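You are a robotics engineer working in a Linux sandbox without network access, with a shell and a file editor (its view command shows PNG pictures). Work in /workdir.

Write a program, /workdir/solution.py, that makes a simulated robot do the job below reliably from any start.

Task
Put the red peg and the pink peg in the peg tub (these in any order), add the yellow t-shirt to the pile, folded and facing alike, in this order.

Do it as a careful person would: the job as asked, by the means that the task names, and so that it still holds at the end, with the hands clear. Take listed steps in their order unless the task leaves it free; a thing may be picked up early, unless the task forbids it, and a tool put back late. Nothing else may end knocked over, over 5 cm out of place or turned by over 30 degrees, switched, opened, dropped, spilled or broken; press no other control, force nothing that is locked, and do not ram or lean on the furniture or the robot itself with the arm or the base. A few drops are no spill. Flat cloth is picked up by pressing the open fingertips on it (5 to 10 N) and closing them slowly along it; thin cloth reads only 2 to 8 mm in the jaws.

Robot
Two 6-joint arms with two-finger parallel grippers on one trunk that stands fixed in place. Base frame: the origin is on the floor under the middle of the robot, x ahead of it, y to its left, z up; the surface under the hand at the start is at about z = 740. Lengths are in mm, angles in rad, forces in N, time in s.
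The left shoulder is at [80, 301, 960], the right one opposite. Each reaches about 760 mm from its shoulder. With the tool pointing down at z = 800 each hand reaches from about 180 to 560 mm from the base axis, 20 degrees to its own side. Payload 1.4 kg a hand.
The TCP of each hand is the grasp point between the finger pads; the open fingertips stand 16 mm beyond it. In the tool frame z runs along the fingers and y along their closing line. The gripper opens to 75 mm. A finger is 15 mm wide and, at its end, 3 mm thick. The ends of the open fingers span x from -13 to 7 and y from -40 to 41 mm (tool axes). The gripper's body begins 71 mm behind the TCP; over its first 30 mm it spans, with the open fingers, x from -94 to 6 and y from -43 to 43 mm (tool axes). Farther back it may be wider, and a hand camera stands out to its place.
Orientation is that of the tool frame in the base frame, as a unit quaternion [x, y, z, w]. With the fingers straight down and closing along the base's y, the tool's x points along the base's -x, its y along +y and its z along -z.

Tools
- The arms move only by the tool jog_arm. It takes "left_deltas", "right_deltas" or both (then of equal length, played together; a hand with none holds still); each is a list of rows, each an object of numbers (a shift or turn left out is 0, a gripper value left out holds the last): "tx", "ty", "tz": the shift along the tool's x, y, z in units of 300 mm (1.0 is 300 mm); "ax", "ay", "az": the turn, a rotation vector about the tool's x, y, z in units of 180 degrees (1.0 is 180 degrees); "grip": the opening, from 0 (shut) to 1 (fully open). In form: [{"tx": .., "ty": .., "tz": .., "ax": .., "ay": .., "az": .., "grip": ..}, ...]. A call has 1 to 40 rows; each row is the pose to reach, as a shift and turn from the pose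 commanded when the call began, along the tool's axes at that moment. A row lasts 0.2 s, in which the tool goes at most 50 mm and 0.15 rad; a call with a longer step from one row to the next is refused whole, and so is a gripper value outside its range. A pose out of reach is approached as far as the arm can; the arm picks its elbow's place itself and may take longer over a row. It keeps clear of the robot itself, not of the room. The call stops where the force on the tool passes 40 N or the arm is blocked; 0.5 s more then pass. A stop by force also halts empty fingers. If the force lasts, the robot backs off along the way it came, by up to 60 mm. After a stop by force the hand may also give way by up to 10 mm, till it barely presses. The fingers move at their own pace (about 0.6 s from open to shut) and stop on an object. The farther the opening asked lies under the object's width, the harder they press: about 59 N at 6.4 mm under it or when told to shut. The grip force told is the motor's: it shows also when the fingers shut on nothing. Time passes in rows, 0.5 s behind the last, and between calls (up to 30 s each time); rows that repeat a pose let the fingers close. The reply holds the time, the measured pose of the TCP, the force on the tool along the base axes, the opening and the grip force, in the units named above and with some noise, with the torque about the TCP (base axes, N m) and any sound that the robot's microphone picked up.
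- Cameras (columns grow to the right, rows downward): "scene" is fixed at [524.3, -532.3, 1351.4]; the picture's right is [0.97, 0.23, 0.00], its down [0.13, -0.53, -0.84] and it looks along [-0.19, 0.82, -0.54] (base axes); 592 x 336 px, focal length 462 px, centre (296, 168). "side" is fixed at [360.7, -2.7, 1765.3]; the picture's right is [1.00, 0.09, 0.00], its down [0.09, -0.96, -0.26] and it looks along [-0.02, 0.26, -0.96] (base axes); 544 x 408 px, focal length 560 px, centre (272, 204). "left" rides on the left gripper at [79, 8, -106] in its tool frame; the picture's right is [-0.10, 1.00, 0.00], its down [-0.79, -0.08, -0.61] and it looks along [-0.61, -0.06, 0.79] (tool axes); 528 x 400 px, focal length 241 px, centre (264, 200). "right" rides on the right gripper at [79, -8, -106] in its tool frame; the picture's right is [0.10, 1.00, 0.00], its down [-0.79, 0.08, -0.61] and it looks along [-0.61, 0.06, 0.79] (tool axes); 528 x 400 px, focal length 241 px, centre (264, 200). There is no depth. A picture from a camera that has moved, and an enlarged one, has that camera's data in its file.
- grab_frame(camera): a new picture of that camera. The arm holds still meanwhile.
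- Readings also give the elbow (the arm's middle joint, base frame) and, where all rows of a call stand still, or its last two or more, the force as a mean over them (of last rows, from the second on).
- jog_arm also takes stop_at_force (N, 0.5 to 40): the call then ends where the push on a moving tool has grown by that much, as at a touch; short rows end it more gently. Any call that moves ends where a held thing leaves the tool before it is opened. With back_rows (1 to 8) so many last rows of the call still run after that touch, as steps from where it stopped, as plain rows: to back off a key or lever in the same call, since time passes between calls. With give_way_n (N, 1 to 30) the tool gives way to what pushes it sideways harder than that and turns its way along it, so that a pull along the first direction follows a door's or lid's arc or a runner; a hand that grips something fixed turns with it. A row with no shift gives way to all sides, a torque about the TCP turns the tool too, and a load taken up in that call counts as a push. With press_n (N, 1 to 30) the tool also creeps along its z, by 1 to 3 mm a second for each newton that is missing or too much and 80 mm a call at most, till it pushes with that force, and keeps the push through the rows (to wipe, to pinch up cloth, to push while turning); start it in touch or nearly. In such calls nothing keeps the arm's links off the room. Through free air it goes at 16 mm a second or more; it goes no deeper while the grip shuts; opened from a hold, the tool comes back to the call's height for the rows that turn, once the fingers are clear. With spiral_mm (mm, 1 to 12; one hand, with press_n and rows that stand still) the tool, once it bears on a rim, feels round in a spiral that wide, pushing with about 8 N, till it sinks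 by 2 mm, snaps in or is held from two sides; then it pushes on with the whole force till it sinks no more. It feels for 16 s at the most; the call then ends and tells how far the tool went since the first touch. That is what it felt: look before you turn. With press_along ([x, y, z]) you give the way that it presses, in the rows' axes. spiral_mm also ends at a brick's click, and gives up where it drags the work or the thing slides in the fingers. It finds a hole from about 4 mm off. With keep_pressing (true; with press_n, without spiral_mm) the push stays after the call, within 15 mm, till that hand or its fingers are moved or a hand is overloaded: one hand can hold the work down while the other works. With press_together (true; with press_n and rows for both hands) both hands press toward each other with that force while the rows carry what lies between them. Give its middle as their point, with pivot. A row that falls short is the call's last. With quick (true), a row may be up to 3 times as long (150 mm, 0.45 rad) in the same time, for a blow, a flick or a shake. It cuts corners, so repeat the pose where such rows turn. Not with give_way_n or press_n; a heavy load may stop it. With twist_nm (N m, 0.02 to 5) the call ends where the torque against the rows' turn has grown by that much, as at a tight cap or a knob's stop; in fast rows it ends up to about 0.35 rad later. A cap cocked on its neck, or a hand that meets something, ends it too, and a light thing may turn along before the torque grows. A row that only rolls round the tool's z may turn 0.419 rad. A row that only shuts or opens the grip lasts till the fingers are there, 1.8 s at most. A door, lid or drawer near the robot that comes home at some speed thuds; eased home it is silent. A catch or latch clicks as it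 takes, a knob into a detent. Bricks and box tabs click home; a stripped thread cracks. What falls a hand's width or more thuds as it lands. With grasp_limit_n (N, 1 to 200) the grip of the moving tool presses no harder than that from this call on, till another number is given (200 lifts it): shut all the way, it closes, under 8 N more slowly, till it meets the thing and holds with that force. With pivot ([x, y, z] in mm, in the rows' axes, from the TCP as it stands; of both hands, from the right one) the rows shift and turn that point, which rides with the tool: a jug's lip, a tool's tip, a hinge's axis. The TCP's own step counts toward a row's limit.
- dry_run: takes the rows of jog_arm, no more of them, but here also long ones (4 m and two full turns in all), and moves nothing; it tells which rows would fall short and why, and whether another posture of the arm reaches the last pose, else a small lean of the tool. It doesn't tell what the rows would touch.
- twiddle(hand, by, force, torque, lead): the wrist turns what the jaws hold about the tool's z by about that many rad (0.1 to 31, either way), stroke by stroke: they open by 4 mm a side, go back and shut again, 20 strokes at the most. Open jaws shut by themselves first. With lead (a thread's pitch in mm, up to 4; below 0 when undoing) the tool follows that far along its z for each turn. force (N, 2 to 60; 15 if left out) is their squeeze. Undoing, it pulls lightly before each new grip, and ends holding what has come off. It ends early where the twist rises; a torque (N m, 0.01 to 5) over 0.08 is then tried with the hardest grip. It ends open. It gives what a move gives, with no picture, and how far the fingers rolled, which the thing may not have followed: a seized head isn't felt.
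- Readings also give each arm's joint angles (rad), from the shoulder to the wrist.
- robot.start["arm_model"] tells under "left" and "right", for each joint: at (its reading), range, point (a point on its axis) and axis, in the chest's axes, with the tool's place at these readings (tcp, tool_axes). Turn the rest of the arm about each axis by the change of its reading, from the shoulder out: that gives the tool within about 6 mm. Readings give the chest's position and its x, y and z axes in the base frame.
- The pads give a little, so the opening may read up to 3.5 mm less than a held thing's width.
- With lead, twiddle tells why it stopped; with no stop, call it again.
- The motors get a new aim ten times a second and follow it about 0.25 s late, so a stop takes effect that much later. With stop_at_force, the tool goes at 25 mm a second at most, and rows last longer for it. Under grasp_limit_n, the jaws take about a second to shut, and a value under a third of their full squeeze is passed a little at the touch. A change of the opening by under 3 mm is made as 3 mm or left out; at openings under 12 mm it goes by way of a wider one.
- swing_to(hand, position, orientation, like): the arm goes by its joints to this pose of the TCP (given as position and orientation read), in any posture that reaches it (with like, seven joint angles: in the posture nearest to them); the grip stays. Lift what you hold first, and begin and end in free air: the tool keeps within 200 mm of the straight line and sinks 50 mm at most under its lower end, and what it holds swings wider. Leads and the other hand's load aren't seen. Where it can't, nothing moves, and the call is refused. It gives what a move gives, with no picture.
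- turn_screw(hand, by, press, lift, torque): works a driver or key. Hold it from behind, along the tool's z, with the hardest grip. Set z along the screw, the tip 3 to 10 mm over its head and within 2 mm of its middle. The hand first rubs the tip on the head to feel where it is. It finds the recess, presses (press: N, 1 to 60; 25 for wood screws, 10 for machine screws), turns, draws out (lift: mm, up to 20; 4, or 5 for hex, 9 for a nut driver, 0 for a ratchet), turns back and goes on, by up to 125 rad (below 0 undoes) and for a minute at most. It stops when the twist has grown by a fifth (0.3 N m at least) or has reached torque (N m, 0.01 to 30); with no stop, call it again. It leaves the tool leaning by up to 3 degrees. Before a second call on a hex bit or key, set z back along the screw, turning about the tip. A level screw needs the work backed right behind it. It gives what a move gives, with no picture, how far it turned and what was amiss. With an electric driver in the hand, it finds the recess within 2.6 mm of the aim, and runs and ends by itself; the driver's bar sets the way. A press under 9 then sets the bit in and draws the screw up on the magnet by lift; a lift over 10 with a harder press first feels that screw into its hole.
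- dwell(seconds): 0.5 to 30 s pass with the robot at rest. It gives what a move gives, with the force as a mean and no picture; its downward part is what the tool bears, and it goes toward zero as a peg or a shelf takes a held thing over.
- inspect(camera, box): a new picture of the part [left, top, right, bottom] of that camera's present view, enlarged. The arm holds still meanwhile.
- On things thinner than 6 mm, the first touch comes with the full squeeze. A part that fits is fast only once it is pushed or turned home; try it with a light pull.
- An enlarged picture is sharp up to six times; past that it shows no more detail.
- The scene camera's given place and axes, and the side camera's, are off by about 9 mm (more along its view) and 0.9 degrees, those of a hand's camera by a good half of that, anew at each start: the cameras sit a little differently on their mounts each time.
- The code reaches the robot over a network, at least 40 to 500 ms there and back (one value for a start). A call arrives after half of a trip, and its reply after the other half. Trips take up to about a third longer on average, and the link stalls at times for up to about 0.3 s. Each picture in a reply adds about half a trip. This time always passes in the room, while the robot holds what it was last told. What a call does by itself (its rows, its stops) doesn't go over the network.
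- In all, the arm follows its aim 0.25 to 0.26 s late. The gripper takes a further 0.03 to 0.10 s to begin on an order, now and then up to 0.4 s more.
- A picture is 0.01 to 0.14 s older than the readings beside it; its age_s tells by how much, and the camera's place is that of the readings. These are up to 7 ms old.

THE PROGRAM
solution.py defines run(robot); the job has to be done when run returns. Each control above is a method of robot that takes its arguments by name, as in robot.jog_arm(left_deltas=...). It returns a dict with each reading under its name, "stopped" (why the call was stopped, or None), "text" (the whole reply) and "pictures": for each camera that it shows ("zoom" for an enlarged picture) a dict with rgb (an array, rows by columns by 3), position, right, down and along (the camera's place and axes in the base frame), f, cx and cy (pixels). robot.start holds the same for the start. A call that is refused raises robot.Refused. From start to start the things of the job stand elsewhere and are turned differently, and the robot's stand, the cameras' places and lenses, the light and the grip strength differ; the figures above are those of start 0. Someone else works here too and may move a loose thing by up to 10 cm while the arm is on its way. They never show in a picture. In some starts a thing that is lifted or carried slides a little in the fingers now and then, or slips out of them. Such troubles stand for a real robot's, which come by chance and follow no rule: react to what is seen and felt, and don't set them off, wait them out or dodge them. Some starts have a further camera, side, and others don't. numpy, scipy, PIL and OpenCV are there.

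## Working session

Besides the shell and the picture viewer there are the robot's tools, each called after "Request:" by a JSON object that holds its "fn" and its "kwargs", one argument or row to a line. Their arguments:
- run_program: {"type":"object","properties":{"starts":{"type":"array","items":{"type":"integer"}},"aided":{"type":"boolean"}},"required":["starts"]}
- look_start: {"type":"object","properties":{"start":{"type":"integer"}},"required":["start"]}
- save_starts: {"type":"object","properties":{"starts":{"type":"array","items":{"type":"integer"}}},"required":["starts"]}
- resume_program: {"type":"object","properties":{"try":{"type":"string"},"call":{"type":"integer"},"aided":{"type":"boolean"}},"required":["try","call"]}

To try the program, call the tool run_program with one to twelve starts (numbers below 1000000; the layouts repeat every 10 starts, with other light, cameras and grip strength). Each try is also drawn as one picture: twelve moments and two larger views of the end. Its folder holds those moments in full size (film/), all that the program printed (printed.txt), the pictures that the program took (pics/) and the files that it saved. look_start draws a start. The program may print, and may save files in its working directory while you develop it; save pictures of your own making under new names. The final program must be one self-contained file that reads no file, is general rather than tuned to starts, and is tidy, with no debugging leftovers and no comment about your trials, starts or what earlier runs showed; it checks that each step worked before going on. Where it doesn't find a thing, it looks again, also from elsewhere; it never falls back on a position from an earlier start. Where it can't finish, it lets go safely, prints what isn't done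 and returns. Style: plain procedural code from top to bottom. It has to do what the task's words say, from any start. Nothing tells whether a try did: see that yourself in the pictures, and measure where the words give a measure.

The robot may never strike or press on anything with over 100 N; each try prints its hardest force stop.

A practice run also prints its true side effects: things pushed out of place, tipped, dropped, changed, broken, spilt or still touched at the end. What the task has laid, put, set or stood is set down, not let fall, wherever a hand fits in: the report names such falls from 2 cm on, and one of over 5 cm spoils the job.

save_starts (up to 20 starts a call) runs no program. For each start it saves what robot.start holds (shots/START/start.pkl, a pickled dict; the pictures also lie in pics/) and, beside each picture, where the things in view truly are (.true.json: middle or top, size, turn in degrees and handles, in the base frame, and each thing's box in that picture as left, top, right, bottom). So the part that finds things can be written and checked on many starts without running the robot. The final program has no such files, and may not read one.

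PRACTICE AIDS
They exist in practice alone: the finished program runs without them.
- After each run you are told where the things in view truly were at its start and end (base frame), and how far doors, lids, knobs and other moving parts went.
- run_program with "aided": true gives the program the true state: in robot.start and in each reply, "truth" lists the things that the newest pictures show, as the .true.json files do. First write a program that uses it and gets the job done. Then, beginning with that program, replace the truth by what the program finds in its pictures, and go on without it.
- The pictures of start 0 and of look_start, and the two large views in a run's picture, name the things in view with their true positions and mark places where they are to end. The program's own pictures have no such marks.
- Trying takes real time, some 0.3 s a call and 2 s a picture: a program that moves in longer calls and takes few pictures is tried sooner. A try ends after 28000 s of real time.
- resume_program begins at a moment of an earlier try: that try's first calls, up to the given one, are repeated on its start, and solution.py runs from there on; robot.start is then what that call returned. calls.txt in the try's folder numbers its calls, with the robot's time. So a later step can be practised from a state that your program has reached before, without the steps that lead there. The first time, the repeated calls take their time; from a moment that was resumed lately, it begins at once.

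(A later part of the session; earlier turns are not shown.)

View /workdir/v/pz1.png

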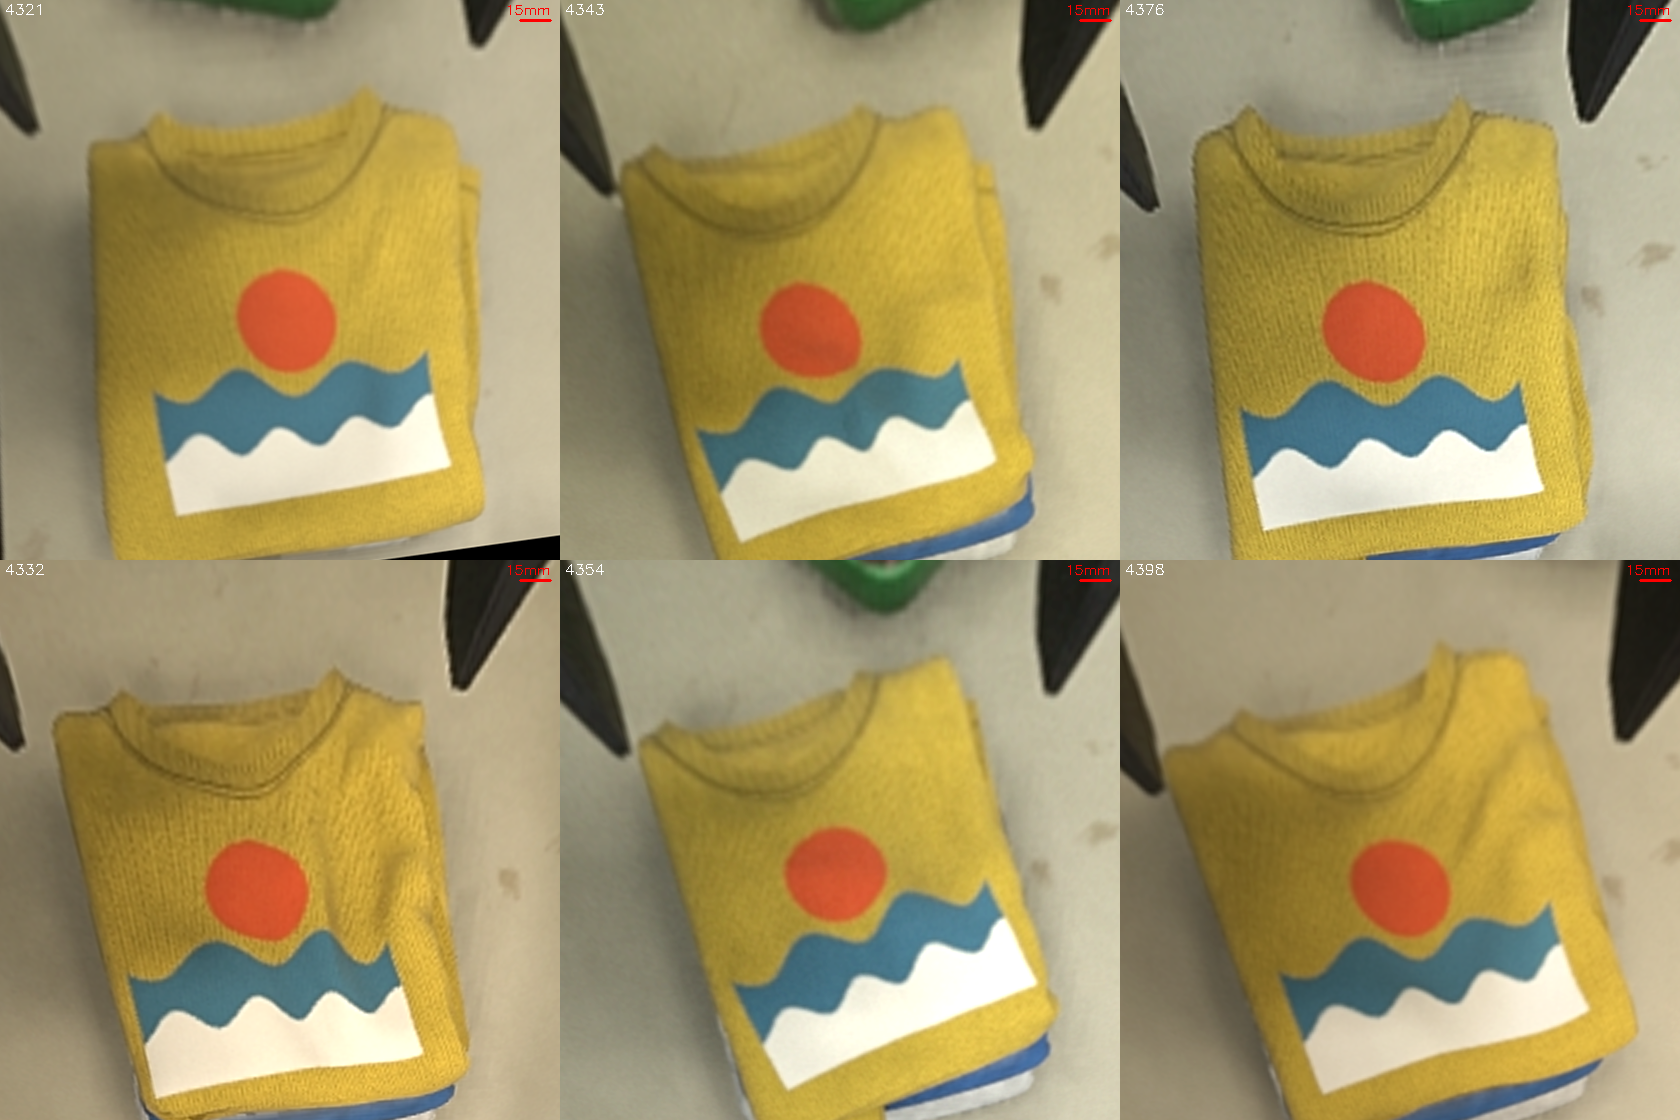

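View /workdir/v/pz2.png

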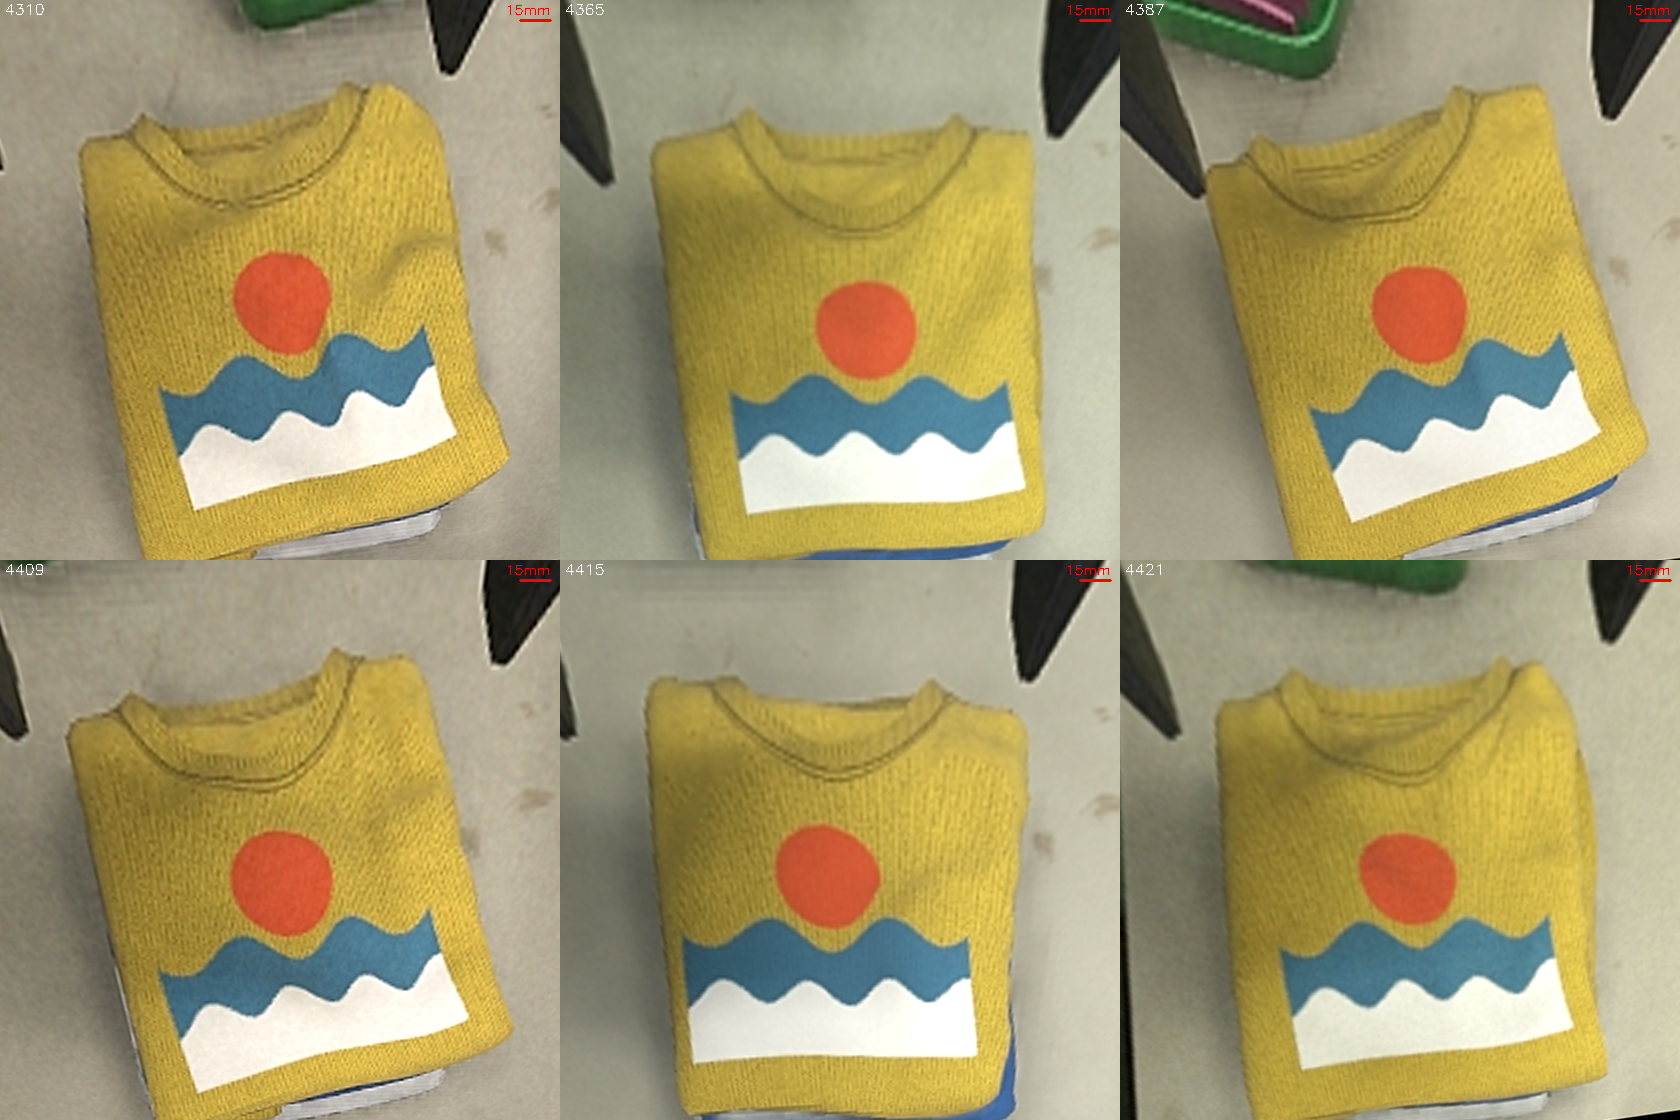

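View /workdir/runs/058_start4398/film.png

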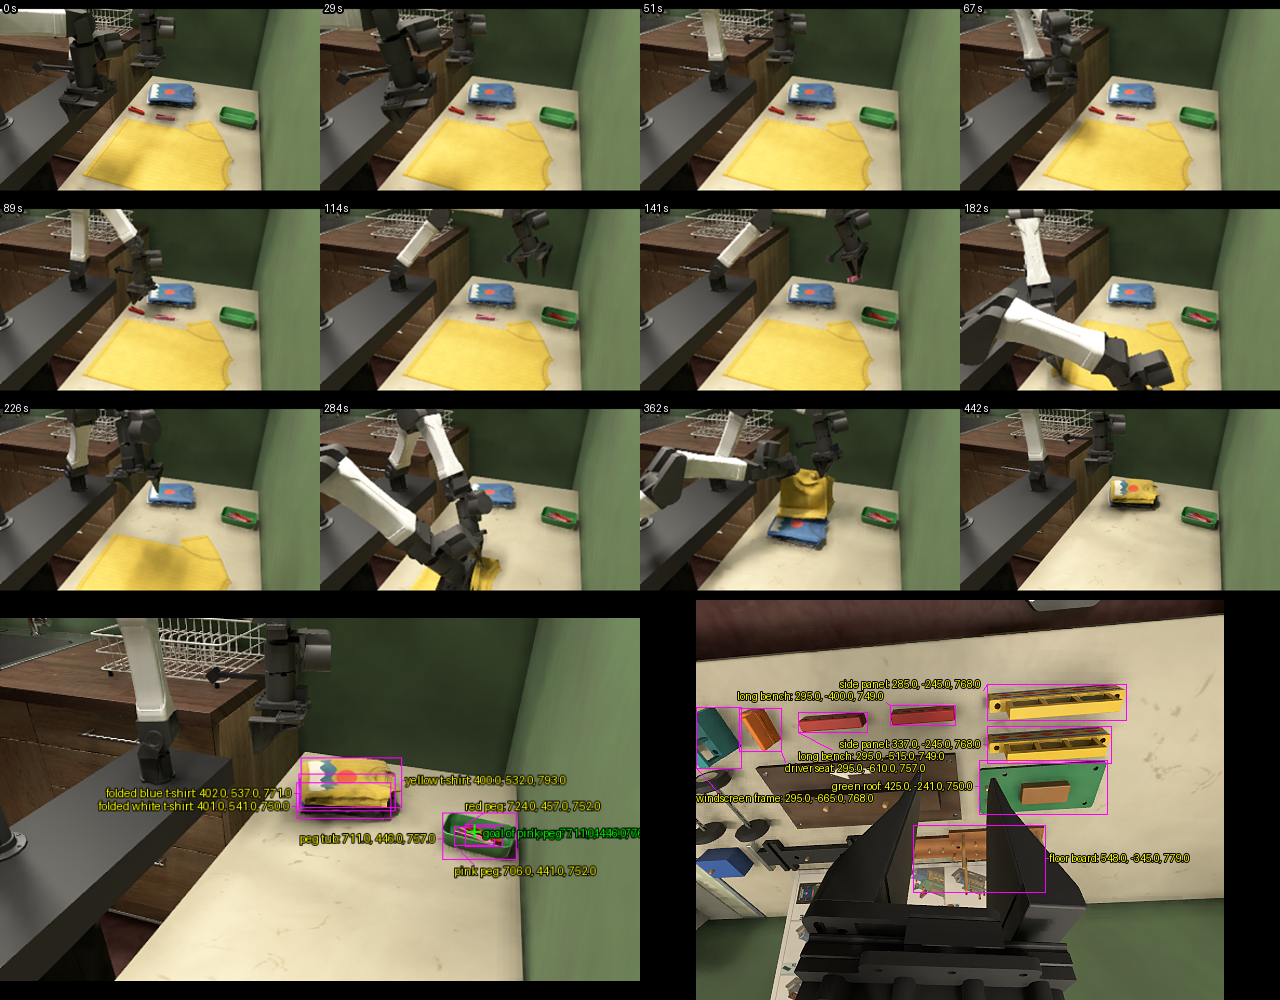

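```bash
cd /workdir && cmp solution.py runs/058_start4398/solution.py && echo "file is the one run in 058"; grep -nE "open\(|pickle|imwrite|imread|truth|\.save\(|DEBUG|debug|trial|earlier run|start [0-9]|^import|^from" solution.py; echo; grep -n "print(" solution.py; python3 -m pyflakes solution.py 2>/dev/null; echo; sed -n '/^def pinch/,/^def [a-oq-z]/p' solution.py | head -120; sed -n '/^def run/,$p' solution.py
```

```text
file is the one run in 058
6:import re
7:from collections import namedtuple
9:import cv2
10:import numpy as np
11:from scipy.spatial.transform import Rotation

1054:            print("Looking again:", reason)
1319:        print(f"The yellow t-shirt's edges are seen within {misfit:.0f} mm of the pile's.")
1354:        print("Stopped:", reason)
1359:    print("Not done: " + "; ".join(undone) if undone else "Done.")

def pinch(grips):
    """Pinch up the cloth with each hand's grip. Gives where each inner finger took hold."""
    move({h: [(over_grip(g, CLOTH + 85), g.tool, g.opening)] for h, g in grips.items()})
    holds = {}
    for _ in range(4):
        press_down(grips)
        holds.update({h: pose(h)[0][:2] + g.way * g.opening / 2 for h, g in grips.items()})
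        shut = move({h: sweep(h, g) for h, g in grips.items()}, grasp_limit_n=200)
        grips = {h: g for h, g in grips.items() if not (shut and holds_cloth(h, g.least))}
        if not grips:
            return holds
        move({h: [(arms[h]["aim"][0] + UP * 7, None, 22.0), (None, None, None),
                  (at(g.point, CLOTH + 10), g.tool, None), (over_grip(g, CLOTH + 55), None, g.opening)]
              for h, g in grips.items()}, step=(10, 10, 10, 25))
        grips = {h: aim_again(h, g) for h, g in grips.items()}
    raise Failed("the yellow t-shirt could not be pinched up")


def carry(paths, step):
def run(the_robot):
    global robot
    robot = the_robot
    set_up_arms()
    undone = ["the pegs are not both in the tub", "the yellow t-shirt is not on the pile"]
    try:
        frame = find_shirt_and_calibrate()
        pile = find_pile(None)
        put_pegs_in_tub(pile)
        undone.pop(0)
        undone = add_to_pile(fold_shirt(frame), pile)
    except (Failed, robot.Refused) as reason:
        print("Stopped:", reason)
    try:
        let_go_safely()
    except (Failed, robot.Refused) as reason:
        undone.append(f"the hands are not clear: {reason}")
    print("Not done: " + "; ".join(undone) if undone else "Done.")
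```

```bash
cd /workdir && for d in runs/058_start*; do echo -n "${d: -4} "; awk '{c=($4=="jog_arm")?"j":($4=="dwell")?"":($4=="grab_frame")?"P":($4=="dry_run")?"":"?"; printf "%s",c} END{print ""}' $d/calls.txt; done
```

```text
4310 jjPjPjPjPjPjjPjPjPjPjPjPjPPjPPjPjPjjjjPjjjPPjPjPjjjjPjjjPjPjjjjjjjjjjjjPjjPjPjjjjjjjjjjjPjjjjjjjPPjjjjPjPjjjjjPjPjjjjjjjPjjjjjjjjjjjjjjjjjPjjjjjjPjjjjjPj
4321 jjPjPjPjPjPjjPjPjPjPjPjPjPPjPPjPjPjjjjPjjjjjPPjPjPjjjjPjjjjjPjPjjjjjjjjjjjjjPjjPjPjjjjjjjjjjjPjjjjjjjPPjjjjPjPjjjjjPjPjjjjjjjjjjjjjjjjjjjPjjjjjjPjjjjjPj
4332 jjPjPjPjPjPjjPjPjPjPjPjPjPjPPjPPjPjPjjjjPjjjj?PPjPjPjjjjPjjjjjPjPjjjjjjjjjjjjjPjjPjPjjjjjjjjjjPjjjjjjjPPjjjjPjPjjjjjPjPjjjjjjjjPjjjjjjjjjjjjjjjjjPjjjjjjPjjjjjPj
4343 jjPjPjPjPjPjjPjPjPjPjPjPjPPjPPjPjPjjjjPjjjPPjPjPjjjjPjjjjPjPjjjjjjjjjjjjjjPjjPjPjjjjjjjjjjjjPjjjjjjjPPjjjjPjPjjjjjPjPjjjjjjjPjjjjjjjjjjjjjjjjjjPjjjjjjPjjjjjPj
4354 jjPjPjPjPjPjjPjPjPjPjPjPjPPjPPjPjPjjjjPjjjPPjPjPjjjjPjjjjjPjPjjjjjjjjjjjjPjjPjPjjjjjjjjjjPjjjjjjjPPjjjjPjPjjjjjPjPjjjjjjjjjjjjjjjjjjjjPjjjjjjPjjjjjPj
4365 jjPjPjPjPjPjjPjPjPjPjPjPjPPjPPjPjPjjjjPjjjPPjPjPjjjjPjjjjjPjPjjjjjjjjPjjjjjjjjjjjjPjjPjPjjjjjjjjjjPjjjjjjjPPjjjjPjPjjjjjPjPjjjjjjjPjjjjjjjjjjjjjjjjjPjjjjjjjjPjjjjjPj
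4376 jjPjPjPjPjPjjPjPjPjPjPjPjPPjPPjPjPjjjjPjjjjj?PPjPjPjjjjPjjjjjPjPjjjjjjjjjjjjjPjjPjPjjjjjjjjjjPjjjjjjjPPjjjjPjPjjjjjPjPjjjjjjjPjjjjjjjjjjjjjjjjjPjjjjjjPjjjjjPj
4387 jjPjPjPjPjPjjPjPjPjPjPjPjPjPPjPPjPjPjjjjPjjjPPjPPjPjPjjjjPjjjPjPjjjjjjjjjjjjjPjjPjPjjjjjjjjjjjPjjjjjjjPPjjjjPjPjjjjjPjPjjjjjjjjjjjjjjjjjjjjPjjjjjjPjjjjjPj
4398 jjPjPjPjPjPjjPjPjPjPjPjPjPPjPPjPjPjPjPjPjPjPjPjjjjPjjjjjPPjPjPjjjjPjPjPjjjjjPjPjjjjjjjPjjjjjjjjjjjPjjPjPjjjjjjjjjjjPjjjjjjPPjjjjPjPjjjjjPjPjjjjjjjPjjjjjjjjjjjjjjjjjjPjjjjjjPjjjjjPj
4409 jjPjPjPjPjPjjPjPjPjPjPjPjPPjPPjPjPjjjjPjjjPPjPjPjjjjPjjjjjPjPjjjjjjjjjjjjPjjPjPjjjjjjjjjjPjjjjjjPPjjjjPjPjjjjjPjPjjjjjjjPjjjjjjjjjjjjjjjjjPjjjjjjPjjjjjPj
4415 jjPjPjPjPjPjjPjPjPjPjPjPjPPjPPjPjPjjjjPjjjPPjPjPjjjjPjjjjjPjPjjjjjjjPjjjjjjjjjjjPjjPjPjjjjjjjjjjjPjjjjjjjPPjjjjPjPjjjjjPjPjjjjjjjPjjjjjjjjjjjjjjjjjPjjjjjjjPjjjjjPj
4421 jjPjPjPjPjPjjPjPjPjPjPjPjPPjPPjPjPjjjjPjjjjjPPjPjPjjjjPjjjjjPjPjjjjjjjjjjjjjPjjPjPjjjjjjjjjjjPjjjjjjjPPjjjjPjPjjjjjPjPjjjjjjjPjjjjjjjjjjjjjjjjjPjjjjjjPjjjjjPj
```

```bash
cd /workdir && grep -vE "jog_arm|dwell|grab_frame|dry_run" runs/058_start43{32,76}/calls.txt; grep -n "swing_to" -B14 -A8 solution.py | head -60; sed -n '/^def aim_again/,/^def pinch/p' solution.py; sed -n '/^def put_pegs_in_tub/,/^def [a-z_]*(/p' solution.py | head -70; sed -n 50,82p runs/058_start4387/calls.txt | paste - - -; ls runs/058_start4387/pics | grep png | head -30
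```

```text
runs/058_start4332/calls.txt:63 115.4 s swing_to
runs/058_start4376/calls.txt:63 88.4 s swing_to
316-            for hand in HANDS:
317-                restart_from_reading(hand)
318-                arms[hand]["adrift"] = True
319-            return False
320-        if cut and any([fell_short(hand, 15) for hand in rows]):
321-            return False
322-    return True
323-
324-
325-def realign(hand):
326-    """A call that ends early shifts the robot's commanded pose. In free air, set it to the one on record."""
327-    if arms[hand]["adrift"]:
328-        tcp, R = arms[hand]["sent"]
329-        try:
330:            now.update(robot.swing_to(hand=hand, position=tcp.tolist(), like=list(now[hand + "_joint angles"]),
331-                                      orientation=Rotation.from_matrix(R).as_quat().tolist()))
332-            arms[hand]["adrift"] = False
333-        except robot.Refused:
334-            fell_short(hand, 8)
335-
336-
337-def is_clear(paths):
338-    """Whether the paths can be played without an arm meeting the robot."""
def aim_again(hand, grip):
    """The grip moved to where the hand's camera now sees the edge, and a little wider."""
    labels = top_view(look(hand), np.r_[grip.point, heading(grip.way)], (-15, 50, -4, 4), CLOTH + 2)
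    cloth = np.flatnonzero(np.mean(labels == YELLOW, axis=1) > 0.5)
    ahead = cloth[0] - 15 - 8 if len(cloth) > 10 else 0
    return grip._replace(point=grip.point + grip.way * ahead, opening=grip.opening + 5, roll=grip.roll - 1.5,
                         least=0.9 * grip.least)


def pinch(grips):
def put_pegs_in_tub(pile):
    """Lay the pegs side by side in the tub, each so many mm beyond its middle line."""
    pegs = {"red peg": (RED, 16), "pink peg": (PINK, -2)}
    view, tub = find_tub(None)
    for name, (colour, across) in pegs.items():
        peg = None
        for _ in range(5):
            if is_in_tub(view, colour, tub):
                break
            peg, held = pick_peg(name, colour, peg, release_pose(tub, across)[2], pile)
            if held:
                view, tub = find_tub(place_peg(tub, across, pile))
    for name, (colour, _) in pegs.items():
        if not is_in_tub(view, colour, tub):
            raise Failed(f"the {name} is not in the tub")


# ---------------------------------------------------------------- handling cloth

# The forces in N with which the fingertips bear down on the cloth and sweep it together.
PINCH_PUSH = 9.0
SWEEP_PUSH = 4.0

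# A pinch at the cloth's edge: where the outer finger stands, the way it sweeps, the tool, its opening,
# its roll, and the least width that shows all layers to be in the jaws.
Grip = namedtuple("Grip", "point way tool opening roll least")


def holds_cloth(hand, least=0.9):
50 80.8 s jog_arm	51 82.1 s dwell	52 82.4 s grab_frame
53 85.0 s jog_arm	54 87.0 s jog_arm	55 88.8 s jog_arm
56 93.4 s jog_arm	57 94.7 s dwell	58 95.0 s grab_frame
59 98.8 s jog_arm	60 101.8 s jog_arm	61 103.4 s jog_arm
62 104.7 s dwell	63 105.0 s grab_frame	64 106.2 s grab_frame
65 109.6 s jog_arm	66 110.9 s dwell	67 111.2 s grab_frame
68 111.8 s grab_frame	69 113.8 s jog_arm	70 115.1 s dwell
71 115.4 s grab_frame	72 115.9 s dry_run	73 118.1 s jog_arm
74 119.4 s dwell	75 119.7 s grab_frame	76 122.3 s jog_arm
77 124.3 s jog_arm	78 126.4 s jog_arm	79 130.1 s jog_arm
80 131.4 s dwell	81 131.6 s grab_frame	82 135.3 s jog_arm
000_left.png
000_right.png
000_scene.png
000_side.png
005_left.png
009_left.png
013_left.png
016_left.png
020_left.png
025_right.png
029_right.png
033_right.png
037_right.png
041_right.png
043_scene.png
046_left.png
050_left.png
051_scene.png
054_left.png
055_scene.png
058_left.png
063_left.png
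071_left.png
078_left.png
079_scene.png
082_left.png
083_scene.png
086_left.png
091_left.png
098_left.png
```

View /workdir/runs/058_start4387/film.png

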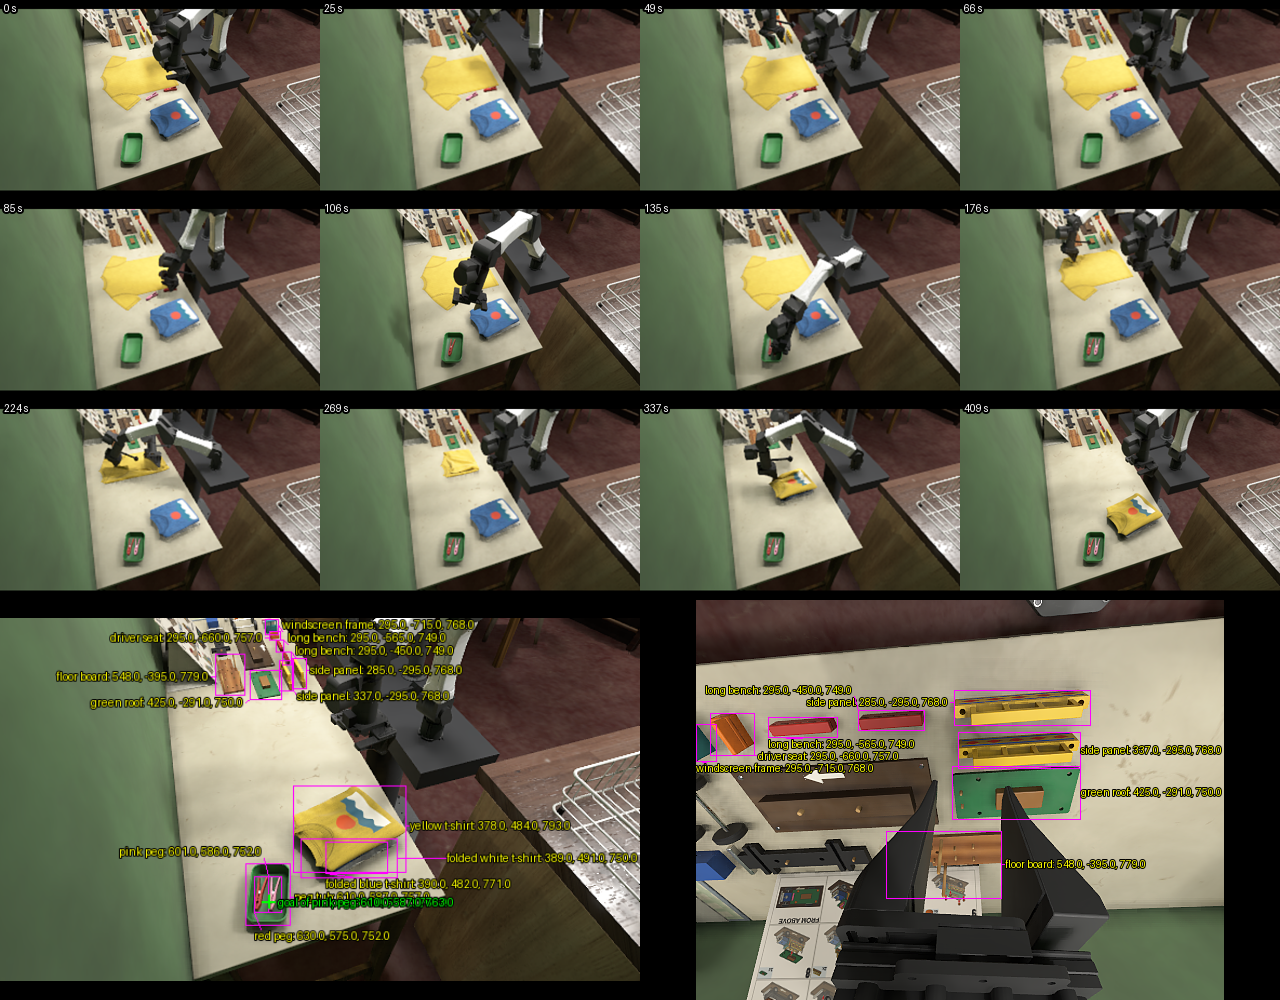

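View /workdir/runs/058_start4332/film.png

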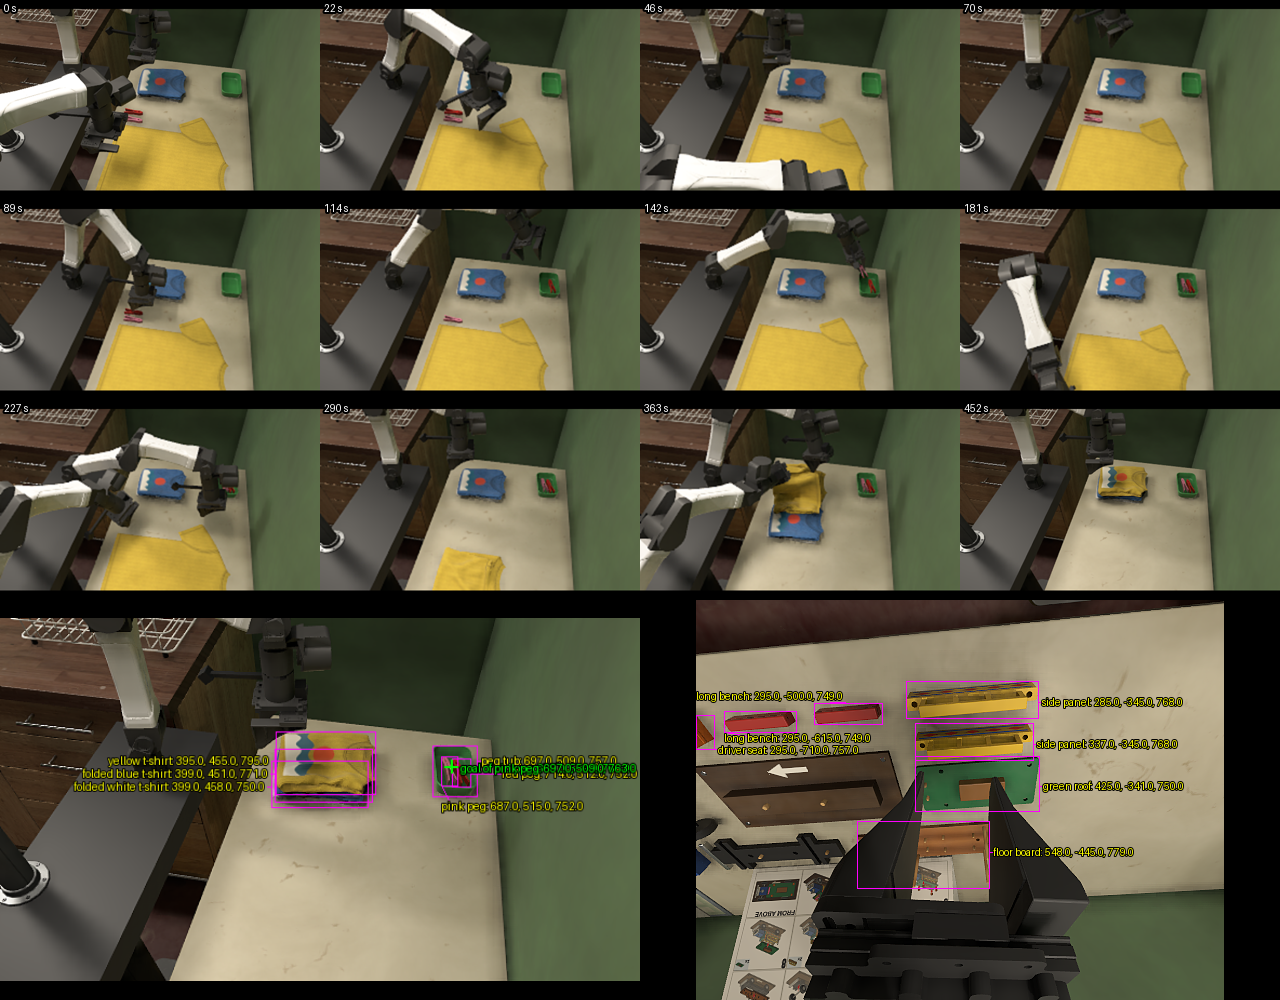

